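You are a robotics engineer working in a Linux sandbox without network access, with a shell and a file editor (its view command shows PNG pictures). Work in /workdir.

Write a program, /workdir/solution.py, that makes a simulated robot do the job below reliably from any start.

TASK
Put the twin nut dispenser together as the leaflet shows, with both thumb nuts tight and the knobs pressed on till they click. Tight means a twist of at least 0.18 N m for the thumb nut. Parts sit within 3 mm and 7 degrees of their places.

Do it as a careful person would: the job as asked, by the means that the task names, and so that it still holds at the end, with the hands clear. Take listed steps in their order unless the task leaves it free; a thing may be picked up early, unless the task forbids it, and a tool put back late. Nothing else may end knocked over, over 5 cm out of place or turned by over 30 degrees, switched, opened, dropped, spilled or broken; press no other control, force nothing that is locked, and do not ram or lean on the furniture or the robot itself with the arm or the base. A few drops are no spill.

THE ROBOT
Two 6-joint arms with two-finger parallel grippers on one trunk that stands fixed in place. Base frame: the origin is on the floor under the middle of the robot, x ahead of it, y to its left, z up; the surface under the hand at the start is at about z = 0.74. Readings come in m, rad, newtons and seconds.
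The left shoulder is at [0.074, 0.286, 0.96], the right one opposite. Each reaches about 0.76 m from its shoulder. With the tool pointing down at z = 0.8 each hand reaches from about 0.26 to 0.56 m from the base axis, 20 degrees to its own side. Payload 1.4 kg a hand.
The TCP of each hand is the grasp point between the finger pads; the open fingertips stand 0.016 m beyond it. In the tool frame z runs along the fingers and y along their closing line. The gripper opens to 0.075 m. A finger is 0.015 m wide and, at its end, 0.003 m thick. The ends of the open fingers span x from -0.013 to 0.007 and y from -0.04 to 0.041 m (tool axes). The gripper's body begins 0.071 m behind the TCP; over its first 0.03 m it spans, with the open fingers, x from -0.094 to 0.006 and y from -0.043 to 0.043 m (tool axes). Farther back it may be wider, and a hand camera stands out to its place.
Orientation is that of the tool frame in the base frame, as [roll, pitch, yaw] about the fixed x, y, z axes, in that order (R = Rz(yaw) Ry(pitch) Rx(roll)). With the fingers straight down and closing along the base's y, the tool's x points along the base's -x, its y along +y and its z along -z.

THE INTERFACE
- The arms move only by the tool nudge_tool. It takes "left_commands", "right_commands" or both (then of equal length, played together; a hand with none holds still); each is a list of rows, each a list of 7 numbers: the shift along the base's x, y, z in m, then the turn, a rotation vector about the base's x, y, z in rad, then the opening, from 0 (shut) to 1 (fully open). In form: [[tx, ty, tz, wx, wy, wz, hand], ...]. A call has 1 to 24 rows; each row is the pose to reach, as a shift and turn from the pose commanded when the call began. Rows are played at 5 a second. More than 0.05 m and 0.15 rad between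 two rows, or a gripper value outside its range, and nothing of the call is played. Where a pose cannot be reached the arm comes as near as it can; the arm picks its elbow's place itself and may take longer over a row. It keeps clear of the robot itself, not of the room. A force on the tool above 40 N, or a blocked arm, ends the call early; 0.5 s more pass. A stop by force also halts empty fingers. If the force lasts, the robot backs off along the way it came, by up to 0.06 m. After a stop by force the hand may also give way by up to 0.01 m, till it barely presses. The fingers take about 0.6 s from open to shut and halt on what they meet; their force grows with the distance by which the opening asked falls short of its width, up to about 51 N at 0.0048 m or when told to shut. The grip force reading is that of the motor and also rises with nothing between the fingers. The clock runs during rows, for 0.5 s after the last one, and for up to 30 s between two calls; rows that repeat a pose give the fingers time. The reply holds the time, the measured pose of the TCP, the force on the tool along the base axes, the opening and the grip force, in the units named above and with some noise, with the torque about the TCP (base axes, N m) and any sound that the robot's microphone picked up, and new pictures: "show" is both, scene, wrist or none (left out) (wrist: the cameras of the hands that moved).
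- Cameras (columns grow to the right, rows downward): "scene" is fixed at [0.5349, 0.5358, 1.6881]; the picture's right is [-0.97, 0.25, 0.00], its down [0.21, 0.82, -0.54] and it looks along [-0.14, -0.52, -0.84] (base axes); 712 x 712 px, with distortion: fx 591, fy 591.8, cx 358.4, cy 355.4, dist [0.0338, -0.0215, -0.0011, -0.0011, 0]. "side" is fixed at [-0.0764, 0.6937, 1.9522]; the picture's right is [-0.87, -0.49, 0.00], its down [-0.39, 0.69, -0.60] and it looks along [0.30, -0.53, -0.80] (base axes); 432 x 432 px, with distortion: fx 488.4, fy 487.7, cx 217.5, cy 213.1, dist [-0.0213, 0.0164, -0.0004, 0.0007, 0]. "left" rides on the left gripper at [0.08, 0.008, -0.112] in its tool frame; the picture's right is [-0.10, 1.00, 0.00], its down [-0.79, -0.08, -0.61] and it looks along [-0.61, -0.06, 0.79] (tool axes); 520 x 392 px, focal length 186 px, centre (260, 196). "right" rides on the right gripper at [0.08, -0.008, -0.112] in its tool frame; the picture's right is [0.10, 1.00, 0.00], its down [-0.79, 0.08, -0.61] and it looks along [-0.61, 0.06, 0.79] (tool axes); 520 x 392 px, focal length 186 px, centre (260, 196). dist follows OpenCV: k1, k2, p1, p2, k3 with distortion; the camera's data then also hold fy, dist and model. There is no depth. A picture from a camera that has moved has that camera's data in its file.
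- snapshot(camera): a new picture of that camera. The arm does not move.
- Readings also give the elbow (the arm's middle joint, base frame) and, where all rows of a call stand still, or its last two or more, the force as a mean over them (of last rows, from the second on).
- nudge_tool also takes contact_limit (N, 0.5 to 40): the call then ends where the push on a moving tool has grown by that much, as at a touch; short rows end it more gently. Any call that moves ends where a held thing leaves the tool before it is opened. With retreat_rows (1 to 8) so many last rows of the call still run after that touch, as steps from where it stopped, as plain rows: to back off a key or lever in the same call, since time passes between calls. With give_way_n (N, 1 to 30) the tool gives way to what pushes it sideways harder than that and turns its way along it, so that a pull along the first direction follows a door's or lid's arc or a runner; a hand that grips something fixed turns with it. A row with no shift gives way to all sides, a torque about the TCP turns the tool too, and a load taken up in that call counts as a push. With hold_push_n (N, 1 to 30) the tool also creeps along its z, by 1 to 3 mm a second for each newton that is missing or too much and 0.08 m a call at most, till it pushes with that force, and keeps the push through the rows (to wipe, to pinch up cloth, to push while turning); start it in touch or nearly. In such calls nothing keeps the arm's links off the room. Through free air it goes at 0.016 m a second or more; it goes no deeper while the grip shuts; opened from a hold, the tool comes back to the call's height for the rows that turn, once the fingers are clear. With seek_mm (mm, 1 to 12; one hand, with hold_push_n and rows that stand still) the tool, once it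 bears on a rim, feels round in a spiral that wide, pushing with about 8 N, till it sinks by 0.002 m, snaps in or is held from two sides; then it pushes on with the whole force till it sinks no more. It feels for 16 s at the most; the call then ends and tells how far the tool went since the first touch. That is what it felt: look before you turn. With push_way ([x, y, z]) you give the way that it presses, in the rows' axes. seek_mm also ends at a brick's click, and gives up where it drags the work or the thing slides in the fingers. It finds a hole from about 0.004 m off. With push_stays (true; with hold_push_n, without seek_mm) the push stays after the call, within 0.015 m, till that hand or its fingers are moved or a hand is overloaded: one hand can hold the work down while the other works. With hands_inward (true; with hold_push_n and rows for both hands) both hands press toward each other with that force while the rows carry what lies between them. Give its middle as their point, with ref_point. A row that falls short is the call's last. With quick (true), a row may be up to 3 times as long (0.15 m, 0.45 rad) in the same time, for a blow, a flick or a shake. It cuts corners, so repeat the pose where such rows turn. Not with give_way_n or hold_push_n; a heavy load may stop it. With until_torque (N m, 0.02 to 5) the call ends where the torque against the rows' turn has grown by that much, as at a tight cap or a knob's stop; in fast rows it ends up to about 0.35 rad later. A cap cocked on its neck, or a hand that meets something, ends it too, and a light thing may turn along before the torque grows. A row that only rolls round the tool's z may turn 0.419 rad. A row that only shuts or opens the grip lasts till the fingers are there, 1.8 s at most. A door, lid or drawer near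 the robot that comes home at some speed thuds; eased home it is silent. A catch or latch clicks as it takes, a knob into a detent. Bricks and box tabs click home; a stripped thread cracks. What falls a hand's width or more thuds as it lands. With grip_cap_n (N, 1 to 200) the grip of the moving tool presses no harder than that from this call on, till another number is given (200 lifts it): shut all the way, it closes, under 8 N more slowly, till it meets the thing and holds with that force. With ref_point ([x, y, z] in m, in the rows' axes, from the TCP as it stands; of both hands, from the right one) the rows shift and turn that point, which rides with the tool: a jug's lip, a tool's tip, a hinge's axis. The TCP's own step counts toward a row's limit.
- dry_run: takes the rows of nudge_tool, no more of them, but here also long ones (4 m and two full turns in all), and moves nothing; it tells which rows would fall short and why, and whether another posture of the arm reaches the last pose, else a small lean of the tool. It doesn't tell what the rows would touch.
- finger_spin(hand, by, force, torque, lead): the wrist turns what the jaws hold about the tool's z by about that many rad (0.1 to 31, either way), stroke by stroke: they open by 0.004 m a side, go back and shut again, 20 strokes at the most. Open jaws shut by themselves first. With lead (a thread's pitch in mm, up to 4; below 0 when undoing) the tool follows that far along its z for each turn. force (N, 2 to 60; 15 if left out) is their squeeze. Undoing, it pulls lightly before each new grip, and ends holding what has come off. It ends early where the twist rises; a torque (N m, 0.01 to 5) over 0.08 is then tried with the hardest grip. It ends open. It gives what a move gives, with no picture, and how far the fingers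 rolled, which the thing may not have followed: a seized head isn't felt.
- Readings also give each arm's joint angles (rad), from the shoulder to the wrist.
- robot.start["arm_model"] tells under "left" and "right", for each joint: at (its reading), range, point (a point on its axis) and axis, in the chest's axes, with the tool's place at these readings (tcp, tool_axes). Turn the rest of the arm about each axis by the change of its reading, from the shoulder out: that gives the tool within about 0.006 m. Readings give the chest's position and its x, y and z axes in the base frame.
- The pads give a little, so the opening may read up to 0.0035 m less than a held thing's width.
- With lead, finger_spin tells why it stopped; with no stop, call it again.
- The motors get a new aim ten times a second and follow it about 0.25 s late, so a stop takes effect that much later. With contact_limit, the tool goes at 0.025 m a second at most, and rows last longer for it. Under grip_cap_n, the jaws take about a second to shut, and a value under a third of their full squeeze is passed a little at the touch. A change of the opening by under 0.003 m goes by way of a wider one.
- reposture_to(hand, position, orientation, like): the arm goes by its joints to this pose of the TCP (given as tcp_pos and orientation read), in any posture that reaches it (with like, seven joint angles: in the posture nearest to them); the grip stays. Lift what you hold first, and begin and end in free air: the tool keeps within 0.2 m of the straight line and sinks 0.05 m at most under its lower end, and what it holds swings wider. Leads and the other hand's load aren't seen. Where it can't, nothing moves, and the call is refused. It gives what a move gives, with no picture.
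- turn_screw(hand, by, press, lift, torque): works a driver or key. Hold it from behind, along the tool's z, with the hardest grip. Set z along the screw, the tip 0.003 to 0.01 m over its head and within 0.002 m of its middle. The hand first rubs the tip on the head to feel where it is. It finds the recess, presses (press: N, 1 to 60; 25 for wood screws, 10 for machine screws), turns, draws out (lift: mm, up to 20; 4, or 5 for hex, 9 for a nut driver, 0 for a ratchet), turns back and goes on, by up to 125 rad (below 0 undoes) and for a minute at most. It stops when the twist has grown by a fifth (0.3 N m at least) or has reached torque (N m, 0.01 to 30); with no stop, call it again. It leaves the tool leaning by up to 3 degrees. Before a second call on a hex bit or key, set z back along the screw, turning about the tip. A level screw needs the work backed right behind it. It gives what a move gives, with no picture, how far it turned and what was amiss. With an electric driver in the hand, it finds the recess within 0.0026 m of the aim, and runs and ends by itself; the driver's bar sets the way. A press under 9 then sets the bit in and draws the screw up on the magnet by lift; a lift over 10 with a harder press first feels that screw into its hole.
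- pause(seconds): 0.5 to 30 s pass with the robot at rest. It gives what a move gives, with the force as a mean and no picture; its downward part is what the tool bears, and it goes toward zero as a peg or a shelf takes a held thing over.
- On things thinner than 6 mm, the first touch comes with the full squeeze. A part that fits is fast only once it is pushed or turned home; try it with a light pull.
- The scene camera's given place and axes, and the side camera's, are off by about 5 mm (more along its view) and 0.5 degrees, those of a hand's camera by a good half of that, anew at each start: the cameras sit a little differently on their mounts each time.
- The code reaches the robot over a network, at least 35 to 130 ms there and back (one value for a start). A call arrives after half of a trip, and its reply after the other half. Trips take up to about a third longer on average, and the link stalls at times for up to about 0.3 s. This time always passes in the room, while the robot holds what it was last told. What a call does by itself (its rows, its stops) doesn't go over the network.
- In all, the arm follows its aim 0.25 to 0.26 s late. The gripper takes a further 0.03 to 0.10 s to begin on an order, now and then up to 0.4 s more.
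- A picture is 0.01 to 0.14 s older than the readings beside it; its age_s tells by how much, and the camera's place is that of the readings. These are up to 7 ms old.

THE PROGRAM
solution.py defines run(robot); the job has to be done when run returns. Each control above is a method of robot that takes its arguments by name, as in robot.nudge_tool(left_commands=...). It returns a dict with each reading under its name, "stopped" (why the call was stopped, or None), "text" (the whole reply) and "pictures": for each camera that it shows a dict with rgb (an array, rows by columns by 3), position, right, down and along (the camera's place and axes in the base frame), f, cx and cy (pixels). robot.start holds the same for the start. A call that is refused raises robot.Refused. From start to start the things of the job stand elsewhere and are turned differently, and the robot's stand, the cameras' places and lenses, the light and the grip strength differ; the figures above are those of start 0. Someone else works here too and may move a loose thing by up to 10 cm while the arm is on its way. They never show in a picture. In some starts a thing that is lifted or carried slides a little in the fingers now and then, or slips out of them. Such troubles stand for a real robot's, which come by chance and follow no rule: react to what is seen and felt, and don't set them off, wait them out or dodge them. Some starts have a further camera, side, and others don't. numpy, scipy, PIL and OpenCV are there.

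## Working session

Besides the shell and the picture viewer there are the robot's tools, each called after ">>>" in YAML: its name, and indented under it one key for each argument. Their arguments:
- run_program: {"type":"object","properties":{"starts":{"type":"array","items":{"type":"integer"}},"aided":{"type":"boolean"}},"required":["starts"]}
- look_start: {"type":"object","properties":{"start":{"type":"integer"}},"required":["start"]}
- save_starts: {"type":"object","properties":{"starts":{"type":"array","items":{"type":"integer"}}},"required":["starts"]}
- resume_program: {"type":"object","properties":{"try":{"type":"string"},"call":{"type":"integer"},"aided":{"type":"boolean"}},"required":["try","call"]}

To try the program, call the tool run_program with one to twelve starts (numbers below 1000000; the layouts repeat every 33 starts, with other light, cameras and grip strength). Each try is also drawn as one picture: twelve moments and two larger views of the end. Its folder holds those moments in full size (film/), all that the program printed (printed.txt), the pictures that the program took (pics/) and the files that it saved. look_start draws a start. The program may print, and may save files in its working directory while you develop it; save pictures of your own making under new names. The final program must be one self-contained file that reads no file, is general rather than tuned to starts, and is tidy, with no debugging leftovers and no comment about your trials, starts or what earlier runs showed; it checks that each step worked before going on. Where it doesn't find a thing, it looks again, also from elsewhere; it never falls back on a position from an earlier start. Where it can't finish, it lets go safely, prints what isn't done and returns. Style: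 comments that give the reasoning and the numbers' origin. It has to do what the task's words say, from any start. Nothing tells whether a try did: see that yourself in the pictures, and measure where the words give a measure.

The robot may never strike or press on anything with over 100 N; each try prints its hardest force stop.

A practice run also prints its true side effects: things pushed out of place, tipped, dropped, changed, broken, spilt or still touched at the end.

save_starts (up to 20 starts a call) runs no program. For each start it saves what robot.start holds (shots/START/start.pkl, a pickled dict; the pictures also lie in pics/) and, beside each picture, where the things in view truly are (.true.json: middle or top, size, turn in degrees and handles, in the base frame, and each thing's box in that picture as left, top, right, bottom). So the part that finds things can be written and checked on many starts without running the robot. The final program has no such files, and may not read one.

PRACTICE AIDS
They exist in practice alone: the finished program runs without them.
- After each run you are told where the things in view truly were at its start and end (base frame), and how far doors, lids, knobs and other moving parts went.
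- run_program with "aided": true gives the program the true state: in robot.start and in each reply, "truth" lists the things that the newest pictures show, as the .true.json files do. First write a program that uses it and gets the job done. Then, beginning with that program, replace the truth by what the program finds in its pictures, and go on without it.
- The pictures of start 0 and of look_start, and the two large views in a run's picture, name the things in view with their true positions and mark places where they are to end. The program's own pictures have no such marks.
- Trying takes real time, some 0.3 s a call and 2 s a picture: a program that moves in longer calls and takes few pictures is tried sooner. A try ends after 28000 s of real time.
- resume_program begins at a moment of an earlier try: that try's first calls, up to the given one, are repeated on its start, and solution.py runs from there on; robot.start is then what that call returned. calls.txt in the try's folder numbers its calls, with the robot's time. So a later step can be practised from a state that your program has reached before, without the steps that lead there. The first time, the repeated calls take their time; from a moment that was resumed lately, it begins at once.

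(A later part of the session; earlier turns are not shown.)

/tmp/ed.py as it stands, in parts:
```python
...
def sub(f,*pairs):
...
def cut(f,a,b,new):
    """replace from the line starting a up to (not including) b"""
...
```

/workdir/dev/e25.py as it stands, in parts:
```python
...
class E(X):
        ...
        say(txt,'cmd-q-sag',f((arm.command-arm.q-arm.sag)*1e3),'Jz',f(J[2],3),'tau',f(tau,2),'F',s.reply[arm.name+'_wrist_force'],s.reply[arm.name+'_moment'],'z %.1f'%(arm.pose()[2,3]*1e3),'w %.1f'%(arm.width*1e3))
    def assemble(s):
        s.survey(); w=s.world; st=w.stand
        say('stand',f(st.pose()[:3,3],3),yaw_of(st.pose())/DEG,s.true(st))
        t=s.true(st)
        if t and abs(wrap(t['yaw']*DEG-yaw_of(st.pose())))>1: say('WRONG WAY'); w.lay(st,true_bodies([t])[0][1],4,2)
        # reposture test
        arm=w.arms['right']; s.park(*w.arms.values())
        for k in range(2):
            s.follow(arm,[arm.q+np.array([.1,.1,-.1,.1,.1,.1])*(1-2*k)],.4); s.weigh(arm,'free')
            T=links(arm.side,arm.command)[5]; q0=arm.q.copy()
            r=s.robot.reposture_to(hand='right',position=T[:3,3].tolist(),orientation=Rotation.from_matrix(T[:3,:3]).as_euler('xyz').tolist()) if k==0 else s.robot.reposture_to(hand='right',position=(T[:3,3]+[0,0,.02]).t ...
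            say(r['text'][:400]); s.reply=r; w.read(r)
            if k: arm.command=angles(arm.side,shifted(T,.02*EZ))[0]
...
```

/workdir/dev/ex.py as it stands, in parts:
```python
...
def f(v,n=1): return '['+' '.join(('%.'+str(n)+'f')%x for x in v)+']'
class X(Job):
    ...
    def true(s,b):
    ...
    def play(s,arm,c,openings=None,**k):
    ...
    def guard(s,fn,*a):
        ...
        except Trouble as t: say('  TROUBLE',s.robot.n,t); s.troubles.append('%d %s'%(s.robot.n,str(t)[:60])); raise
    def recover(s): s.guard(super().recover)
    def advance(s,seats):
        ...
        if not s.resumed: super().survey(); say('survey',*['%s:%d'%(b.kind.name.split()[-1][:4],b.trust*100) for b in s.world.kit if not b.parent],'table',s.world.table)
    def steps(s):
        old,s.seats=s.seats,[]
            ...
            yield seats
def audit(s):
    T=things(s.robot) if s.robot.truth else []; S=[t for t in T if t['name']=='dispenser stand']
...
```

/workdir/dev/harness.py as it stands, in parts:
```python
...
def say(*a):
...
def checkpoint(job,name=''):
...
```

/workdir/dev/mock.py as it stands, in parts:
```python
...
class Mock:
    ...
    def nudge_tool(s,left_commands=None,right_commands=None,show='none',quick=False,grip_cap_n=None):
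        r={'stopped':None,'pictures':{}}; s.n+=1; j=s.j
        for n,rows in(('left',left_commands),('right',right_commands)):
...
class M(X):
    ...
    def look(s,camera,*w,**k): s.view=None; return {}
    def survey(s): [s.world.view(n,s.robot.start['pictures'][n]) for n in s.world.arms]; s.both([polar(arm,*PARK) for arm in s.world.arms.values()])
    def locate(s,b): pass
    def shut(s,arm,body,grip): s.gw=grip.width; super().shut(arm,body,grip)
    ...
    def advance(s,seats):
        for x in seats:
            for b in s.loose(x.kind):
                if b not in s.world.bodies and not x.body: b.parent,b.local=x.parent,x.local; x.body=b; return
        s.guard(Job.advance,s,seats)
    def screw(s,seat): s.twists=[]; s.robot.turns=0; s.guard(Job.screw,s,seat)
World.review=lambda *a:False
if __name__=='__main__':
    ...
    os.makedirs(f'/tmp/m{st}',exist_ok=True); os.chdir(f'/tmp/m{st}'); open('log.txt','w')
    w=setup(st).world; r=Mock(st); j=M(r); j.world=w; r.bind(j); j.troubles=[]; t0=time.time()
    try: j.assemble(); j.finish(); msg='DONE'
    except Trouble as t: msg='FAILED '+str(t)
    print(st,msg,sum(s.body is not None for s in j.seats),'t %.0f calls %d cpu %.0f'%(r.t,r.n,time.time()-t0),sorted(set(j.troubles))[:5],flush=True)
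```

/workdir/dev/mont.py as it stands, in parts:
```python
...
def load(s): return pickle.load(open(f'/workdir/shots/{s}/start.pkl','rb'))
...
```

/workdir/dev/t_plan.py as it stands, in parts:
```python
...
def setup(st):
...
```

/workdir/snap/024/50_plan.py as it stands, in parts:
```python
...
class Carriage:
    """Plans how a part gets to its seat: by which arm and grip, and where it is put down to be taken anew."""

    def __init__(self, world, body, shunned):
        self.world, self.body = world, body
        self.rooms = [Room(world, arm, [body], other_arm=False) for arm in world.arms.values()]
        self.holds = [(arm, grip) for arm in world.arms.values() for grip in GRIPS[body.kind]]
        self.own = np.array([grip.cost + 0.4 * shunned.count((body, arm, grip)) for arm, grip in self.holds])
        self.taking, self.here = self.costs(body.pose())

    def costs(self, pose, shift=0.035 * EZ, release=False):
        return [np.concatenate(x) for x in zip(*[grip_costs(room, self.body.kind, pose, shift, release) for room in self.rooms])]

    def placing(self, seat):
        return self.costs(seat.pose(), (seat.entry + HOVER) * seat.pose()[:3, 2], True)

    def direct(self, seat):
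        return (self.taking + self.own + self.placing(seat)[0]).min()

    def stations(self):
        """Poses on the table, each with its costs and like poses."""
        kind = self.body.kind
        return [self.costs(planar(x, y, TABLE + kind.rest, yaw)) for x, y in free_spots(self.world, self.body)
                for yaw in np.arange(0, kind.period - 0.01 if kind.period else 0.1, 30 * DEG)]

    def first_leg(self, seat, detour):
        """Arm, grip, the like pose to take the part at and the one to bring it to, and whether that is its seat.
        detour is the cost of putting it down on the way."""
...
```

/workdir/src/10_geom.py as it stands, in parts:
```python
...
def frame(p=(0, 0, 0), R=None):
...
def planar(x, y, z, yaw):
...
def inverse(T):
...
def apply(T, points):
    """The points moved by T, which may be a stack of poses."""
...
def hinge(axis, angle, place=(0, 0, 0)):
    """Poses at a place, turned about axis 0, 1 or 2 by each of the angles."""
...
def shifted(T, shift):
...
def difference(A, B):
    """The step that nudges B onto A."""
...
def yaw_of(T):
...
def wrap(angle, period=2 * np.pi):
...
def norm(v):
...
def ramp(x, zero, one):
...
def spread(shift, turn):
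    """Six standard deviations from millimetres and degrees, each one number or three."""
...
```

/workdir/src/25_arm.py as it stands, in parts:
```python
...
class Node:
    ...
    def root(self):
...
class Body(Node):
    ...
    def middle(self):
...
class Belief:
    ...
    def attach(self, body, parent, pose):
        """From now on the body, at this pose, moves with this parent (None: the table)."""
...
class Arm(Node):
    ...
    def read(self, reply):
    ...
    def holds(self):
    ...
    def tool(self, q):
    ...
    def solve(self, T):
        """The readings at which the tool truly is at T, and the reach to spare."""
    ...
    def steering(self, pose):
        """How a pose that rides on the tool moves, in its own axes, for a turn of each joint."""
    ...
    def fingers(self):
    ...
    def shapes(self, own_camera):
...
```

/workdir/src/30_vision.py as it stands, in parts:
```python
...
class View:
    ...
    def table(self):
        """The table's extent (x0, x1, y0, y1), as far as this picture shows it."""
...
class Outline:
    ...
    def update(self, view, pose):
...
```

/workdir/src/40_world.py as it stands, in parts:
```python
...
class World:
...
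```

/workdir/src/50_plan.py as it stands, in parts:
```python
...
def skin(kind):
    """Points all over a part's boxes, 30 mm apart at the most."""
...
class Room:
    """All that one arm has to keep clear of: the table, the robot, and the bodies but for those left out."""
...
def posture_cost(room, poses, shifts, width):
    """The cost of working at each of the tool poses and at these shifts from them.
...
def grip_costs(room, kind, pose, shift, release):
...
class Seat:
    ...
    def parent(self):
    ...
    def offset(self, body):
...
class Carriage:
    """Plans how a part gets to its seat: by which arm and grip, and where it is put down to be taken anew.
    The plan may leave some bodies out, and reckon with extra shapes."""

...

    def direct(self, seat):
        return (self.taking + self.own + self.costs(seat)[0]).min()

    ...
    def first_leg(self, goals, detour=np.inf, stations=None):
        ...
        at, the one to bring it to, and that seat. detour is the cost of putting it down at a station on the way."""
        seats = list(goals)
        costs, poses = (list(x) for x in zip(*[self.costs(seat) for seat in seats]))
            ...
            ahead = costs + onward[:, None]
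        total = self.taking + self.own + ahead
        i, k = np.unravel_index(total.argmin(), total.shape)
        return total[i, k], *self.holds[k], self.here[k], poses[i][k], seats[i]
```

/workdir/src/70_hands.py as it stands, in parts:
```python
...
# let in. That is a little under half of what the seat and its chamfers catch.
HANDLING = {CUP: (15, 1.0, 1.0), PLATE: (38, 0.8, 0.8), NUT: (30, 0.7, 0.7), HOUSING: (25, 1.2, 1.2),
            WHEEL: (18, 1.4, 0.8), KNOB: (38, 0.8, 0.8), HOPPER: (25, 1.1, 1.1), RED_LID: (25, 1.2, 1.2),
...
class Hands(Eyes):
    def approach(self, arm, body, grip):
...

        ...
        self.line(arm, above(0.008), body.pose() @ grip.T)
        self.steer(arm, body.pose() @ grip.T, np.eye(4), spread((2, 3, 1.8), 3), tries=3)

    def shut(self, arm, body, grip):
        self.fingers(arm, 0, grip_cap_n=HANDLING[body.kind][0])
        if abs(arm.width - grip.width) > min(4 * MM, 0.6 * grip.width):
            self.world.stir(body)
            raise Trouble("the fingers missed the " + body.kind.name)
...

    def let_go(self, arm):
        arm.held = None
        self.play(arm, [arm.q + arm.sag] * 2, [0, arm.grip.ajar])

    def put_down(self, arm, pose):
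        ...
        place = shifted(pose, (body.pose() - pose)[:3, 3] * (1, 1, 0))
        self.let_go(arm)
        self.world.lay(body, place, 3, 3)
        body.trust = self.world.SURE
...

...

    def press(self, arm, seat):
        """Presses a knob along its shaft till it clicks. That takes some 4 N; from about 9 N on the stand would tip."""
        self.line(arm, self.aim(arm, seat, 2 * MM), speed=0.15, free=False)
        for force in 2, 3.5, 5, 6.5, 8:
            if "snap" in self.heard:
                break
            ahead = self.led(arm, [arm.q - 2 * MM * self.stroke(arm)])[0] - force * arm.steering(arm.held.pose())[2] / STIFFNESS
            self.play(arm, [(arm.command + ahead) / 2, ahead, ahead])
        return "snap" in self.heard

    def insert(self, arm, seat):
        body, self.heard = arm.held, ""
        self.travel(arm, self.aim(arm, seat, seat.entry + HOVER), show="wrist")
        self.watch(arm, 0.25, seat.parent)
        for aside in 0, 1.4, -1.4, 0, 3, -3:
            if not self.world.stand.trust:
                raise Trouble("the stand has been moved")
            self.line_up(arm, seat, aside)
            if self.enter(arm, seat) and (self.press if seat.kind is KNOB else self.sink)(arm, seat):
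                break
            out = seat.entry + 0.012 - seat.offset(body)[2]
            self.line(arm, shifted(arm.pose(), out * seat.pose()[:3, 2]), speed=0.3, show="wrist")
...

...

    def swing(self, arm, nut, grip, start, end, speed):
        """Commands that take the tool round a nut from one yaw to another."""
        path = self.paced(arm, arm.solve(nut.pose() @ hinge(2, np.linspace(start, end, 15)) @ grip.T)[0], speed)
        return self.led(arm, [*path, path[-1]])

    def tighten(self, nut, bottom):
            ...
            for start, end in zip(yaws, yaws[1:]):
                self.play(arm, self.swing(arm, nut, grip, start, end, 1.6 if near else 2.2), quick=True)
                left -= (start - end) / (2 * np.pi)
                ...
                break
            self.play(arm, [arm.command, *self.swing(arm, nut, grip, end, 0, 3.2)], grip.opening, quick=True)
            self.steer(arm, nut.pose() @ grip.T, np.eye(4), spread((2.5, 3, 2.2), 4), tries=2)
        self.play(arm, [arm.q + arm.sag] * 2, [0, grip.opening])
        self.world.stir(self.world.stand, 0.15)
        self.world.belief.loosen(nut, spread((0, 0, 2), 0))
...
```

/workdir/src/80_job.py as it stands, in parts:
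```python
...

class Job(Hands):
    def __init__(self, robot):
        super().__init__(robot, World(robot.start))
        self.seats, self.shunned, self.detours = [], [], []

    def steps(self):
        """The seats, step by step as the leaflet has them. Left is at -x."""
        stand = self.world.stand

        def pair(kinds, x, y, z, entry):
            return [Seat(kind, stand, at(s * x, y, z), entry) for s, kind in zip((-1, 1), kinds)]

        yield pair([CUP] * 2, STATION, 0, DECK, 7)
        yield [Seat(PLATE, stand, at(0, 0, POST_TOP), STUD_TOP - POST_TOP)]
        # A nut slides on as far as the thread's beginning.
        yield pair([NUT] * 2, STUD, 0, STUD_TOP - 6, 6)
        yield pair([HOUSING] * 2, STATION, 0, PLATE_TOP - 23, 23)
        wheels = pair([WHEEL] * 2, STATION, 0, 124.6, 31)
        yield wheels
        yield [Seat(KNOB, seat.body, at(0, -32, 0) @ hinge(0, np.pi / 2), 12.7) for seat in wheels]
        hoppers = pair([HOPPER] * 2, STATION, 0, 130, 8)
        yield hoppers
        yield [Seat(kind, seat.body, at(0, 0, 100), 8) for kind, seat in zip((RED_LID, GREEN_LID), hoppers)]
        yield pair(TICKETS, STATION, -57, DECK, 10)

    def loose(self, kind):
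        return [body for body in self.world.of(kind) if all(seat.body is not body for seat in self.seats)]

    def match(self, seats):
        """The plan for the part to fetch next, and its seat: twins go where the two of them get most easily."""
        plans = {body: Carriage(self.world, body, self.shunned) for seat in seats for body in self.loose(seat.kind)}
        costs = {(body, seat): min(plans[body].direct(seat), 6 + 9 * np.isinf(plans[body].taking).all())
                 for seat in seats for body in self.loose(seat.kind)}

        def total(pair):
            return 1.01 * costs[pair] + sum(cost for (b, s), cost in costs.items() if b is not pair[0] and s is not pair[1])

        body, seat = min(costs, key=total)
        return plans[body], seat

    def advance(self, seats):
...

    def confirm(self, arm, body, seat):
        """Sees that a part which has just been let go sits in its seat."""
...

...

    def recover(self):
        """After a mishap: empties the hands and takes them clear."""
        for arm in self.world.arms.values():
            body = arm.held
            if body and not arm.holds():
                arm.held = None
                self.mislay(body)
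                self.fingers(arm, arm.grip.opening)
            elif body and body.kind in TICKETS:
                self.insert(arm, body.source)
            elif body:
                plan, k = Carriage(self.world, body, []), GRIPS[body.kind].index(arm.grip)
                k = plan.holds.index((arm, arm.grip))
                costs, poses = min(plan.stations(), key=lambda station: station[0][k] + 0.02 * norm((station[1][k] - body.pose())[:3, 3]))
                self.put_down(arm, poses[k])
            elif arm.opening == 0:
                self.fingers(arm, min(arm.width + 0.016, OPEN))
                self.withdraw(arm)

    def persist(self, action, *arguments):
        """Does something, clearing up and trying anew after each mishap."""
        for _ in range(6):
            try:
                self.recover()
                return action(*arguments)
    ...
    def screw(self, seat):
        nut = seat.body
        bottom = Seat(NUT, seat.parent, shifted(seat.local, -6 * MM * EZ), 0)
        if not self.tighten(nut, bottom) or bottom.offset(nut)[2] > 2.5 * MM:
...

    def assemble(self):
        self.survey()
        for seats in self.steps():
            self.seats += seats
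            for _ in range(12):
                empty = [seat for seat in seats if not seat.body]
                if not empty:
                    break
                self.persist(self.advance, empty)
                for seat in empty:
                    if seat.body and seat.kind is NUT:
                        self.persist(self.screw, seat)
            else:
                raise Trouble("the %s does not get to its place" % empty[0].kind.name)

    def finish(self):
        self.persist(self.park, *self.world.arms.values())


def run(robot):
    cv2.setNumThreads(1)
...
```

```bash
cd /workdir/dev; python3 - <<'E'
from ed import *
cut('50','''    """Plans how a part gets''','    def direct(','''    """Plans how a part gets to its seat: by which arm and grip, and where it is put down to be taken anew."""

    def __init__(self, world, body, shunned=()):
        self.world, self.body, self.place = world, body, Seat(body.kind, None, body.pose())
        self.holds = [(arm, grip) for arm in world.arms.values() for grip in GRIPS[body.kind]]
        self.own = np.array([grip.cost + 0.4 * shunned.count((body, arm, grip)) for arm, grip in self.holds])
        self.taking, self.here = self.suppose().costs(self.place)

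    def suppose(self, without=(), extra=()):
        """From now on the costs are those without some bodies, and with extra shapes."""
        self.rooms = [Room(self.world, arm, [self.body, *without], extra, other_arm=False) for arm in self.world.arms.values()]
        return self

    def costs(self, seat):
        """For each hold, the cost of taking the part from a seat or bringing it there, and its best like pose."""
        pose, kind = seat.pose(), self.body.kind
        shift = (seat.entry + HOVER) * pose[:3, 2] if seat.parent else 0.035 * EZ
        costs, poses = (np.concatenate(x) for x in zip(*[grip_costs(r, kind, pose, shift, bool(seat.parent)) for r in self.rooms]))
        if any(norm(b.middle() - apply(pose, kind.middle)) < 0.012 for b in self.world.bodies if b is not self.body):
            costs += np.inf
        return costs, poses

    def ease(self, *seats):
        return sum(self.costs(seat)[0].min() for seat in seats)

''')
cut('50','''        seats = list(goals)''','        total = self.taking','''        seats, tables = list(goals), [self.costs(seat) for seat in goals]
        costs = np.array([table[0] for table in tables])
        # Of several goals, those are better that leave more ways to take the part again.
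        onward = np.minimum(costs, 3).mean(1)
        onward -= onward.min()
        if (self.taking + self.own + costs).min() > detour + 0.5 and np.isfinite(self.taking).any():
            seats += self.stations() if stations is None else stations
            tables += [self.costs(seat) for seat in seats[len(goals):]]
            costs, onward = np.array([table[0] for table in tables]), np.r_[onward, [np.inf] * (len(seats) - len(goals))]
            for _ in range(3):
                onward = np.minimum(onward, detour + (costs + self.own + (costs + onward[:, None]).min(0)).min(1))
''')
sub('50','total = self.taking + self.own + ahead\n','total = self.taking + self.own + costs + onward[:, None]\n','poses[i][k], seats[i]','tables[i][1][k], seats[i]')
sub('70','HANDLING = {CUP:','HANDLING = {STAND: (200,), CUP:',
'''spread((2, 3, 1.8), 3), tries=3)
''','''spread((2, 3, 1.8), 3), tries=3)
        if norm((body.pose() @ grip.T - arm.pose())[:3, 3]) > 8 * MM:
            self.withdraw(arm)
            arm.astray = True
            raise Trouble("the fingers do not get round the " + body.kind.name)
''',
'''    def let_go(self, arm):
        arm.held = None
        self.play(arm, [arm.q + arm.sag] * 2, [0, arm.grip.ajar])''','''    def let_go(self, arm, opening):
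        """Opens the fingers once the arm has stopped pushing."""
        arm.held, arm.load = None, np.zeros(6)
        self.play(arm, [arm.q + arm.sag] * 2, [0, opening])''',
'''        self.let_go(arm)
        self.world.lay''','''        self.let_go(arm, arm.grip.ajar)
        self.world.lay''',
'''        self.let_go(arm)
        body.parent''','''        self.let_go(arm, arm.grip.ajar)
        body.parent''',
'''        self.play(arm, [arm.q + arm.sag] * 2, [0, grip.opening])
''','''        self.let_go(arm, grip.opening)
''',
'''    def swing(self, arm, nut, grip, start, end, speed):
        """Commands that take the tool round a nut from one yaw to another."""
        path = self.paced(arm, arm.solve(nut.pose() @ hinge(2, np.linspace(start, end, 15)) @ grip.T)[0], speed)
''','''    def swing(self, arm, nut, grip, start, end, speed, rise=0.0):
        """Commands that take the tool round a nut from one yaw to another, in an arch that rises so high."""
        turns = hinge(2, np.linspace(start, end, 15))
        turns[1:-1, 2, 3] = rise
        path = self.paced(arm, arm.solve(nut.pose() @ turns @ grip.T)[0], speed)
''','1.6 if near else 2.2','1.6 if near else 2.1','grip, end, 0, 3.2)]','grip, end, 0, 2.7, 4 * MM)]')
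cut('70','    def press(','    def insert(','''    def press(self, arm, seat):
        """Presses a knob along its shaft till it clicks. That takes some 4 N; from about 9 N on the stand would tip.

        The wheel has 5 mm of play, so a knob that stops farther out than that has met the shaft's end."""
        force, rubbed = 2, False
        for _ in range(12):
            before = seat.offset(arm.held)[2]
            ahead = self.led(arm, [arm.q - 2 * MM * self.stroke(arm)])[0] - force * arm.steering(arm.held.pose())[2] / STIFFNESS
            self.play(arm, [(arm.command + ahead) / 2, ahead, ahead])
            depth = seat.offset(arm.held)[2]
            stuck = before - depth < 1.2 * MM
            if "snap" in self.heard or force > 7.5 or depth < -0.011 or (stuck and rubbed and depth > 4 * MM):
                break
            if stuck and depth > 4 * MM:
                self.rub(arm, 3)
                rubbed = True
            elif stuck:
                force += 1.5
        return "snap" in self.heard

''')
s=open('../src/70_hands.py').read()
s+='''
    def grasp_for(self, poses):
        """The arm and grip that can follow the stand through the most of these poses, and through how many."""
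        stand, best = self.world.stand, (-np.inf, None, None, 0)
        for arm in self.world.arms.values():
            room = Room(self.world, arm, [b for b in self.world.bodies if b.root() is stand], other_arm=False)
            for grip in GRIPS[STAND]:
                costs = posture_cost(room, poses @ grip.T, [0 * EZ, 0.045 * EZ], grip.opening)
                smooth = abs(np.diff(arm.solve(poses @ grip.T)[0], axis=0)).max(1) < 0.4
                count = np.argmin(np.r_[(costs < 2) & np.r_[True, smooth], False])
                if count > 1 and count - abs(grip.tilt) / 6 - costs[:count].mean() > best[0]:
                    best = count - abs(grip.tilt) / 6 - costs[:count].mean(), arm, grip, count
        if not best[1]:
            raise Trouble("no grip can turn the stand")
        return best[1:]

    def twirl(self, poses):
        """Slides the stand through as many of these poses as one grip allows. It weighs over 2 kg, too much to carry,
        so the hand takes 12 N of that off the table and leads by the friction that is left."""
        stand, flat = self.world.stand, [0, 1, 5]
        arm, grip, count = self.grasp_for(poses)
        self.approach(arm, stand, grip)
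        self.shut(arm, stand, grip)
        hold = inverse(stand.pose()) @ arm.pose()
        wrench = np.array([0, 0, 12, 0, 0, np.sign(difference(poses[1], poses[0])[5])], float)
        for piece in np.array_split(poses[1:count], count // 2):
            path, J = arm.solve(piece @ hold)[0], arm.steering(frame(stand.pose()[:3, 3]))
            arm.load = wrench @ J / STIFFNESS
            self.follow(arm, path, 0.6, free=False)
            wrench[flat] += 0.6 * np.linalg.solve(J[flat] / STIFFNESS @ J[flat].T, J[flat] @ (path[-1] - arm.q))
            pose = arm.pose() @ inverse(hold)
            self.world.lay(stand, planar(*pose[:2, 3], TABLE, yaw_of(pose)), 6, 5)
        self.play(arm, np.linspace(arm.command, arm.q + arm.sag, 5))
        self.let_go(arm, grip.opening)
        self.withdraw(arm, show="both")
        self.look(arm.name, stand)
        self.look("scene", stand)
'''
open('../src/70_hands.py','w').write(s)
cut('80','class Job(Hands):','    def confirm(','''class Job(Hands):
    def __init__(self, robot):
        super().__init__(robot, World(robot.start))
        self.shunned, self.detours = [], []

        def pair(kinds, x, y, z, entry):
            return [Seat(kind, self.world.stand, at(s * x, y, z), entry) for s, kind in zip((-1, 1), kinds)]

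        # The seats, step by step as the leaflet has them. Left is at -x. A nut slides on as far as its thread.
        wheels, hoppers = pair([WHEEL] * 2, STATION, 0, 124.2, 31), pair([HOPPER] * 2, STATION, 0, 130, 8)
        self.steps = [
            pair([CUP] * 2, STATION, 0, DECK, 7),
            [Seat(PLATE, self.world.stand, at(0, 0, POST_TOP), STUD_TOP - POST_TOP)],
            pair([NUT] * 2, STUD, 0, STUD_TOP - 6, 6),
            pair([HOUSING] * 2, STATION, 0, PLATE_TOP - 23, 23),
            wheels,
            [Seat(KNOB, seat, at(0, -32, 0) @ hinge(0, np.pi / 2), 12.7) for seat in wheels],
            hoppers,
            [Seat(kind, seat, at(0, 0, 100), 8) for kind, seat in zip((RED_LID, GREEN_LID), hoppers)],
            pair(TICKETS, STATION, -57, DECK, 10)]
        self.seats = sum(self.steps, [])
        # A ticket cannot be taken up from the table, so it changes hands in a slot or in the rack.
        self.pockets = self.steps[-1] + [Seat(b.kind, b.parent, b.local, 10) for b in self.world.kit if b.kind in TICKETS]

    def loose(self, *kinds):
        return [b for b in self.world.bodies if b.kind in kinds and all(seat.body is not b for seat in self.seats)]

    def lying(self):
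        """The parts that are still on the table."""
        return [body for body in self.loose(*{seat.kind for seat in self.seats}) if not body.parent]

    def unfilled(self, steps):
        return [(seat.kind, seat.pose()) for seats in steps for seat in seats if not seat.body]

    def match(self, seats):
        """Plans for the parts and their seats, the best first: twins go where the two of them get most easily.
        The harder ticket goes first, while the other's slot is free to help."""
        plans = {body: Carriage(self.world, body, self.shunned) for seat in seats for body in self.loose(seat.kind)}
        costs = {(body, seat): min(plans[body].direct(seat), 6 + 9 * np.isinf(plans[body].taking).all())
                 for seat in seats for body in self.loose(seat.kind)}

        def total(pair):
            others = sum(cost for (b, s), cost in costs.items() if b is not pair[0] and s is not pair[1])
            return (0.99 if pair[0].kind in TICKETS else 1.01) * costs[pair] + others

        return [(plans[body], seat) for body, seat in sorted(costs, key=total)]

    def carry(self, body, arm, grip, here, there, seat):
        self.world.belief.attach(body, body.parent, here)
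        self.shunned.append((body, arm, grip))
        self.pick(arm, body, grip)
        if seat.parent:
            seat.local = inverse(seat.parent.pose()) @ there
            self.insert(arm, seat)
            self.confirm(arm, body, seat)
        else:
            self.put_down(arm, there)

    def set_aside(self, body, taboo=None):
        """Takes a part to a free place, from which it can be fetched even when the dispenser is whole."""
        plan = Carriage(self.world, body, self.shunned).suppose(extra=self.unfilled(self.steps))
        stations = plan.stations(taboo)
        cost, *leg = plan.first_leg(stations) if stations and self.detours.count(body) < 3 else [np.inf]
        if np.isfinite(cost):
            self.carry(body, *leg)
            self.detours.append(body)
        return np.isfinite(cost)

    def foresee(self):
        """Sets aside a part that the growing dispenser would shut in. Tells whether there was one."""
        for k, seats in enumerate(self.steps):
            gone = self.loose(*{seat.kind for seat in sum(self.steps[:k], [])})
            for body in self.loose(*{seat.kind for seat in seats}):
                if not body.parent and norm(body.middle() - self.world.stand.middle()) < 0.3:
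                    plan = Carriage(self.world, body)
                    later = plan.suppose(gone, self.unfilled(self.steps[:k + 1])).ease(plan.place)
                    if later > max(2.5, plan.taking.min() + 1) and self.set_aside(body):
                        return True
        return False

    def unblock(self, plan, seat):
        """Sets aside a part that is in the hand's way to another one, or to its seat. Tells whether there was one."""
        for place in plan.place, seat:
            cost, point = plan.suppose().ease(place), place.pose()[:3, 3]
            for body in self.lying() if cost > 3.5 else ():
                if (body is not plan.body and norm(body.middle() - point) < 0.3
                        and plan.suppose([body]).ease(place) < min(cost, 12) - 2 and self.set_aside(body, (point, 0.2))):
                    return True
        plan.suppose()
        return False

    def advance(self, seats):
        """Carries one part one leg of its way."""
        world = self.world
        self.locate([b for b in world.kit if b.kind is not LEAFLET and (b.root() is not world.rack or b.kind in TICKETS)])
        if self.foresee():
            return
        for plan, seat in self.match(seats):
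            body = plan.body
            if self.unblock(plan, seat):
                return
            cost, *leg = plan.first_leg([seat], 3 + 2 * self.detours.count(body), self.pockets if body.kind in TICKETS else None)
            if np.isfinite(cost):
                self.carry(body, *leg)
                if leg[-1] is seat:
                    seat.body = body
                else:
                    self.detours.append(body)
                return
        raise Trouble("no grip takes the %s to its place" % seats[0].kind.name)

    def face_front(self):
        """One move toward a stand that faces the robot: it turns round the nearest point that has room for that."""
        world = self.world
        self.locate([world.stand])
        pose = world.stand.pose()
        turn, here = wrap(-np.pi / 2 - yaw_of(pose)), pose[:2, 3]
        grid = here + np.mgrid[-0.1:0.045:0.01, -0.08:0.085:0.01].reshape(2, -1).T
        free = {b: KDTree(apply(b.pose(), skin(b.kind))[:, :2]).query(grid)[0] - SWEPT for b in world.bodies
                if not b.parent and b is not world.stand}
        cost = np.linalg.norm(grid - here, axis=1) / 0.03 + 30 * ramp(grid[:, 0] - world.table[0], 0.13, 0.08)
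        cost += sum((30 if body.kind in SCENERY else 3) * ramp(room, 0.022, 0) for body, room in free.items())
        for body, room in free.items():
            if room[cost.argmin()] < 0.008 and body.kind not in SCENERY and self.set_aside(body, (grid[cost.argmin()], SWEPT + 0.02)):
                return
        turns = np.linspace(0, turn, 2 + int(abs(turn) / (8 * DEG)))
        places = here + np.outer(ramp(abs(turns), 0, 22 * DEG), grid[cost.argmin()] - here)
        self.twirl(np.array([planar(*place, TABLE, yaw_of(pose) + t) for place, t in zip(places, turns)]))

''')
cut('80','    def recover(','    def persist(','''    def recover(self):
        """After a mishap: empties the hands and takes them clear."""
        for arm in self.world.arms.values():
            body = arm.held
            if body and not arm.holds():
                arm.held = None
                self.mislay(body)
                self.fingers(arm, arm.grip.opening)
            elif not body and arm.opening == 0:
                self.let_go(arm, min(arm.width + 0.016, OPEN))
                self.withdraw(arm)
            if arm.astray:
                self.travel(arm, polar(arm, *PARK))
                self.regain(arm)
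            if arm.held and body.kind in TICKETS:
                self.insert(arm, body.source)
            elif arm.held:
                plan = Carriage(self.world, body)
                k = plan.holds.index((arm, arm.grip))
                costs, poses = min(map(plan.costs, plan.stations()),
                                   key=lambda table: table[0][k] + norm((table[1][k] - body.pose())[:3, 3]))
                self.put_down(arm, poses[k])

''')
cut('80','    def assemble(','    def finish(','''    def assemble(self):
        self.survey()
        for seats in self.steps:
            # Knobs and tickets go on from the front. The plate gives a hold until the housings cover it.
            for tolerance in [45] + [12] * 9 if seats[0].kind is HOUSING else ():
                if abs(wrap(yaw_of(self.world.stand.pose()) + np.pi / 2)) < tolerance * DEG:
                    break
                self.persist(self.face_front)
            for _ in range(16):
                empty = [seat for seat in seats if not seat.body]
                if not empty:
                    break
                self.persist(self.advance, empty)
                for seat in empty:
                    if seat.body and seat.kind is NUT:
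                        self.persist(self.screw, seat)
            else:
                raise Trouble("the %s does not get to its place" % empty[0].kind.name)

''')
sub('80','''class Job(Hands):''','''# The radius that the stand sweeps as it turns.
SWEPT = 0.152


class Job(Hands):''',', shifted(seat.local, -6 * MM * EZ), 0)',', shifted(seat.local, -6 * MM * EZ))')
cut('dev/ex.py','    def steps(s):','def audit','''    def assemble(s):
        for x in s.seats:
            if x.body and x.kind is NUT and x.local[2,3]>.1: s.persist(s.screw,x)
        super().assemble()
    def set_aside(s,body,*a): say('  set aside',body.kind.name); return super().set_aside(body,*a)
    def face_front(s): checkpoint(s,'turn'); s.seat=None; s.guard(super().face_front); say('    stand',f(s.world.stand.pose()[:2,3],3),'%.0f'%(yaw_of(s.world.stand.pose())/DEG),s.true(s.world.stand))
    def grasp_for(s,poses): r=super().grasp_for(poses); say('  twirl',r[0].name,r[1].tilt,r[1].width,r[2],'of',len(poses),f(poses[0][:2,3],3),f(poses[-1][:2,3],3)); return r
    def follow(s,arm,st,*a,**k):
        super().follow(arm,st,*a,**k)
        if arm.load.any(): say('   ',s.robot.n,'lag',f(difference(arm.tool(st[-1]),arm.pose())*U),'wrench',f(np.linalg.solve(arm.steering(frame(s.world.stand.pose()[:3,3])).T,arm.load*STIFFNESS)),s.reply[arm.name+'_wrist_force'],s.reply[arm.name+'_moment'],'w %.1f'%(arm.width*1e3))
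    def regain(s,arm): c=arm.command-arm.q; super().regain(arm); say('   ',s.robot.n,'regain')
''')
sub('dev/mock.py',"r={'stopped':None,'pictures':{}}","r={'stopped':None,'pictures':{},'text':''}",
"    def screw(s,seat)","    def face_front(s): s.guard(Job.face_front,s)\n    def screw(s,seat)",
"            for b in s.loose(x.kind):\n                if b not in s.world.bodies and not x.body","            for b in s.world.of(x.kind):\n                if b not in s.world.bodies and not x.body",
"j=M(r); j.world=w;","j=M(r); vars(j).update({k:v for k,v in vars(j0).items() if k!='robot'});","w=setup(st).world;","j0=setup(st);",
"sorted(set(j.troubles))[:5],flush=True)","sorted(set(j.troubles))[:5],brief(),flush=True)",
"World.review=","""def brief():
    import re; out=[]
    for l in open('log.txt'):
        m=re.match(r'  pick (.*) (left|right) tilt (-?\\d+)',l)
        if m: out.append(m[1].split()[-1][:3]+'.'+m[2][0]+m[3])
        elif 'put down' in l: out[-1]+='>'
        elif 'twirl' in l: out.append('T('+' '.join(l.split()[1:7])+')')
        elif 'set aside' in l: out.append('A')
        elif 'rake' in l: out.append('RAKE')
    return ' '.join(out)
World.review=""")
E
(python3 mock.py $(seq 0 2 32) > /tmp/pa.txt 2>&1 &  python3 mock.py $(seq 1 2 32) > /tmp/pb.txt 2>&1; wait); cat /tmp/pa.txt /tmp/pb.txt | sort -n | cut -c1-420
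```

```text
0 DONE 17 t 683 calls 350 cpu 16 [] cup.r18 cup.l30 pla.r24 nut.r24 nut.l24 hou.r24 hou.l36 whe.r24 whe.l36 kno.l36 kno.r24 hop.r30 hop.l42 lid.r36 lid.l48 tic.r42 tic.r42
1 DONE 17 t 753 calls 406 cpu 17 [] cup.l36 cup.r36 pla.l42 nut.r30 nut.l42 hou.l42 hou.r48 whe.l42 whe.r54 kno.r24 kno.l36 hop.l54 hop.r60 lid.l54 lid.r54 tic.r60 tic.r42
2 DONE 17 t 723 calls 382 cpu 15 [] cup.r24 cup.l30 pla.r36 nut.r24 nut.l24 hou.r30 hou.l36 whe.r36 whe.l36 kno.l24 kno.r48 hop.l42 hop.r36 lid.l48 lid.r48 tic.r42 tic.r42
3 DONE 17 t 681 calls 338 cpu 16 [] cup.r18 cup.l24 pla.r24 nut.r18 nut.r42 hou.r24 hou.l30 whe.r24 whe.l36 kno.l24 kno.r24 hop.l36 hop.r30 lid.r36 lid.l54 tic.r42 tic.r42
4 DONE 17 t 774 calls 418 cpu 14 [] cup.l30 cup.r36 pla.l36 nut.r24 nut.l36 hou.l36 hou.r42 whe.l36 whe.r54 kno.r24 kno.l42 hop.l42 hop.r60 lid.l48 lid.r54 tic.r42 tic.l42 tic.r42
5 DONE 17 t 670 calls 342 cpu 18 [] A nut.l36> cup.l18 cup.r18 pla.l30 nut.l18 nut.r24 hou.r24 hou.l24 whe.l30 whe.r30 kno.r24 kno.l24 hop.l30 hop.r48 lid.l42 lid.r42 tic.r48 tic.r42
6 DONE 17 t 801 calls 431 cpu 20 [] A kno.l42> cup.l30 cup.l42 pla.l30 nut.l24 nut.r48 hou.l30 hou.r66 whe.l30 whe.r18> whe.l36 kno.r24 kno.r24 hop.l42 hop.r66 lid.l42 lid.r12> lid.l48 tic.r48 tic.l42 tic.r48
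7 DONE 17 t 715 calls 388 cpu 23 ['315 no free way for the right arm', '344 no free way for the right arm', '355 no free way for the right arm'] cup.r12 cup.r18 pla.r6 nut.r12 nut.r6 hou.r12 hou.r-6 whe.r18 whe.r18 kno.l42 kno.r-24 hop.r30 hop.r36 lid.r12 lid.r42> lid.r18 tic.r60 tic.r18 tic.r60 tic.r60 tic.r42 tic.r42
8 DONE 17 t 729 calls 390 cpu 14 [] cup.r36 cup.l48 pla.r42 nut.r36 nut.l42 hou.r42 hou.l60 whe.r42 whe.l54 kno.l24 kno.l42 hop.r48 hop.l54 lid.r54 lid.r54 tic.r48 tic.r42
9 DONE 17 t 673 calls 334 cpu 18 [] cup.l12 cup.r18 pla.l18 nut.r18 nut.l6 hou.r30 hou.l24 whe.l18 whe.r30 kno.l30 kno.r24 hop.l36 hop.r36 lid.l30 lid.l48 tic.r42 tic.r42
10 DONE 17 t 679 calls 346 cpu 18 [] cup.r18 cup.l30 pla.r24 nut.l18 nut.r30 hou.r24 hou.l30 whe.r24 whe.l36 kno.l24 kno.l42 hop.r30 hop.l36 lid.r36 lid.l54 tic.r42 tic.r42
11 FAILED no grip takes the green lid to its place 14 t 623 calls 320 cpu 11 ['320 no grip takes the green lid to its place'] cup.l18 cup.r30 pla.l24 nut.l18 nut.l36 hou.l24 hou.r60 whe.l24 whe.r42 kno.r24 kno.l24 hop.l36 hop.r42 lid.l36
12 FAILED no grip takes the knob to its place 10 t 550 calls 298 cpu 10 ['298 no grip takes the knob to its place'] cup.l30 cup.r42 pla.l42 nut.l24 nut.r42 hou.r48 hou.l54 whe.l42 whe.r54 kno.l24
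13 DONE 17 t 683 calls 348 cpu 15 [] cup.r30 cup.l42 pla.l18 nut.l18 nut.r48 hou.l18 hou.r42 whe.l18 whe.r48 kno.r30 kno.l30 hop.l30 hop.r48 lid.l30 lid.r54 tic.r48 tic.r42
14 DONE 17 t 685 calls 352 cpu 17 [] cup.r12 cup.l30 pla.r18 nut.l24 nut.r48 hou.r18 hou.l42 whe.r18 whe.l42 kno.l24 kno.l48 hop.r24 hop.l54 lid.r30 lid.l54 tic.r42 tic.r42
15 DONE 17 t 766 calls 410 cpu 17 [] A kno.l36> cup.l18 cup.l48 pla.l24 nut.l24 nut.r42 hou.l48 hou.r66 whe.l24 whe.l54 kno.r24 kno.r30 hop.l48 hop.r72 lid.l36 lid.r12> lid.l42 tic.r54 tic.l42 tic.r54
16 DONE 17 t 726 calls 377 cpu 19 [] cup.r12 cup.l36 pla.r18 nut.r18 nut.r24 hou.r18 hou.l48 whe.r18 whe.l54 kno.r24> kno.l24 kno.r24> kno.l24 hop.r30 hop.l54 lid.r30 lid.l54 tic.r42 tic.r42
17 DONE 17 t 766 calls 413 cpu 15 [] cup.r36 cup.l42 pla.l36 nut.r24 nut.l36 T(left 30 0.0624 8 of 22) T(left 30 0.054 14 of 15) hou.l24 hou.r36 whe.l30 whe.r36 kno.r24 kno.l48 hop.l30 hop.r60 lid.l42 lid.r48 tic.r42 tic.r42
18 DONE 17 t 631 calls 317 cpu 14 [] cup.r12 cup.l12 pla.l6 nut.l6 nut.r0 hou.l12 hou.r12 whe.l12 whe.r24 kno.l30 hop.l24 hop.r30 lid.l24 lid.r30 tic.r42 tic.r42
19 FAILED no grip takes the knob to its place 10 t 518 calls 277 cpu 13 ['277 no grip takes the knob to its place'] cup.l12 cup.l30 pla.l18 nut.l18 nut.l24 hou.l18 hou.r54> hou.l24 whe.l24 A hop.l12> whe.l30 kno.l-12
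20 DONE 17 t 726 calls 378 cpu 16 [] cup.l12 cup.l18 pla.l12 nut.l18 nut.r36 T(left 0 0.054 21 of 21) hou.l12 hou.l48 whe.l12 whe.l42 kno.r24 kno.l24> kno.r36 hop.l42 hop.r54 lid.l18 lid.r54 tic.r60 tic.r42
21 DONE 17 t 686 calls 365 cpu 17 [] cup.r18 cup.r24 pla.r24 nut.l30 nut.r36 hou.r24 hou.l48 whe.r24 whe.l48 kno.l24 kno.r24 hop.r42 hop.l48 lid.l54 lid.r12> lid.r36 tic.r60 tic.r54
22 DONE 17 t 725 calls 394 cpu 16 [] cup.r30 cup.r36 pla.r42 nut.r24 nut.l36 hou.r36 hou.r48 whe.r36 whe.l48 kno.l24 kno.r30 hop.l60 hop.r78 lid.r48 lid.l54 tic.r54 tic.r54
23 DONE 17 t 689 calls 357 cpu 20 [] cup.r12 cup.r18 pla.r6> pla.r18 nut.l24 nut.r12 hou.r18 hou.l24 whe.r18 whe.l36 kno.l24 kno.l30 hop.r30 hop.l48 lid.r30 lid.l48 tic.r42 tic.r42
24 DONE 17 t 695 calls 350 cpu 17 [] cup.r18 cup.l24 pla.r30 nut.l24 nut.r42 hou.l30 hou.r36 whe.l36 whe.r42 kno.l24 kno.r36 hop.r30 hop.l36 lid.r42 lid.l42 tic.r42 tic.r42
25 DONE 17 t 732 calls 379 cpu 18 [] cup.r18 cup.l18 pla.l30 nut.r12 nut.l18 T(right 24 0.054 17 of 23) T(right 12 0.0624 7 of 7) hou.r24 hou.l24 whe.r24 whe.l24 kno.l24 kno.r42 hop.r42 hop.l48 lid.r36 lid.l36 tic.r42 tic.r42
26 DONE 17 t 685 calls 340 cpu 15 [] cup.r12 cup.l30 pla.r18 nut.r18 nut.l24 hou.r18 hou.l42 whe.r18 whe.l42 kno.l24 kno.r24 hop.l42 hop.r60 lid.r30 lid.l54 tic.r42 tic.r42
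27 DONE 17 t 659 calls 339 cpu 11 [] cup.l18 cup.r30 pla.l30 nut.r24 nut.l12 hou.l24 hou.r36 whe.l30 whe.r36 kno.l24 hop.r42 hop.l54 lid.l42 lid.l54 tic.r42 tic.r42
28 DONE 17 t 678 calls 355 cpu 12 [] cup.l12 cup.r30 pla.l18 nut.l18 nut.l30 hou.l12 hou.r42 whe.l18 whe.r42 kno.r30 kno.l36 hop.l30 hop.r60 lid.l54 lid.r54 tic.r48 tic.r42
29 DONE 17 t 686 calls 349 cpu 23 [] cup.l12 cup.l42 pla.l18 nut.l18 nut.l18 hou.l6 hou.l24 whe.l12 whe.l12 kno.l-18 kno.l24> kno.r36 hop.l66 hop.l54> hop.l18 lid.l30 lid.l18 tic.l42 tic.l42
30 FAILED no grip takes the thumb nut to its place 4 t 252 calls 142 cpu 4 ['142 no grip takes the thumb nut to its place'] cup.r30 cup.l36 pla.l42 nut.l36
31 DONE 17 t 679 calls 348 cpu 17 [] cup.r18 cup.l24 pla.r24 nut.r18 nut.l24 hou.l30 hou.r30 whe.r30 whe.l30 kno.r24 kno.l24 hop.r30 hop.l36 lid.l42 lid.r54 tic.r48 tic.r42
32 DONE 17 t 698 calls 354 cpu 15 [] cup.l24 cup.l24 pla.l30 nut.l36 nut.r48 hou.l30 hou.r48 whe.l30 whe.r42 kno.r24 kno.l48 hop.r54 hop.l36 lid.l42 lid.r54 tic.r54 tic.r42
```

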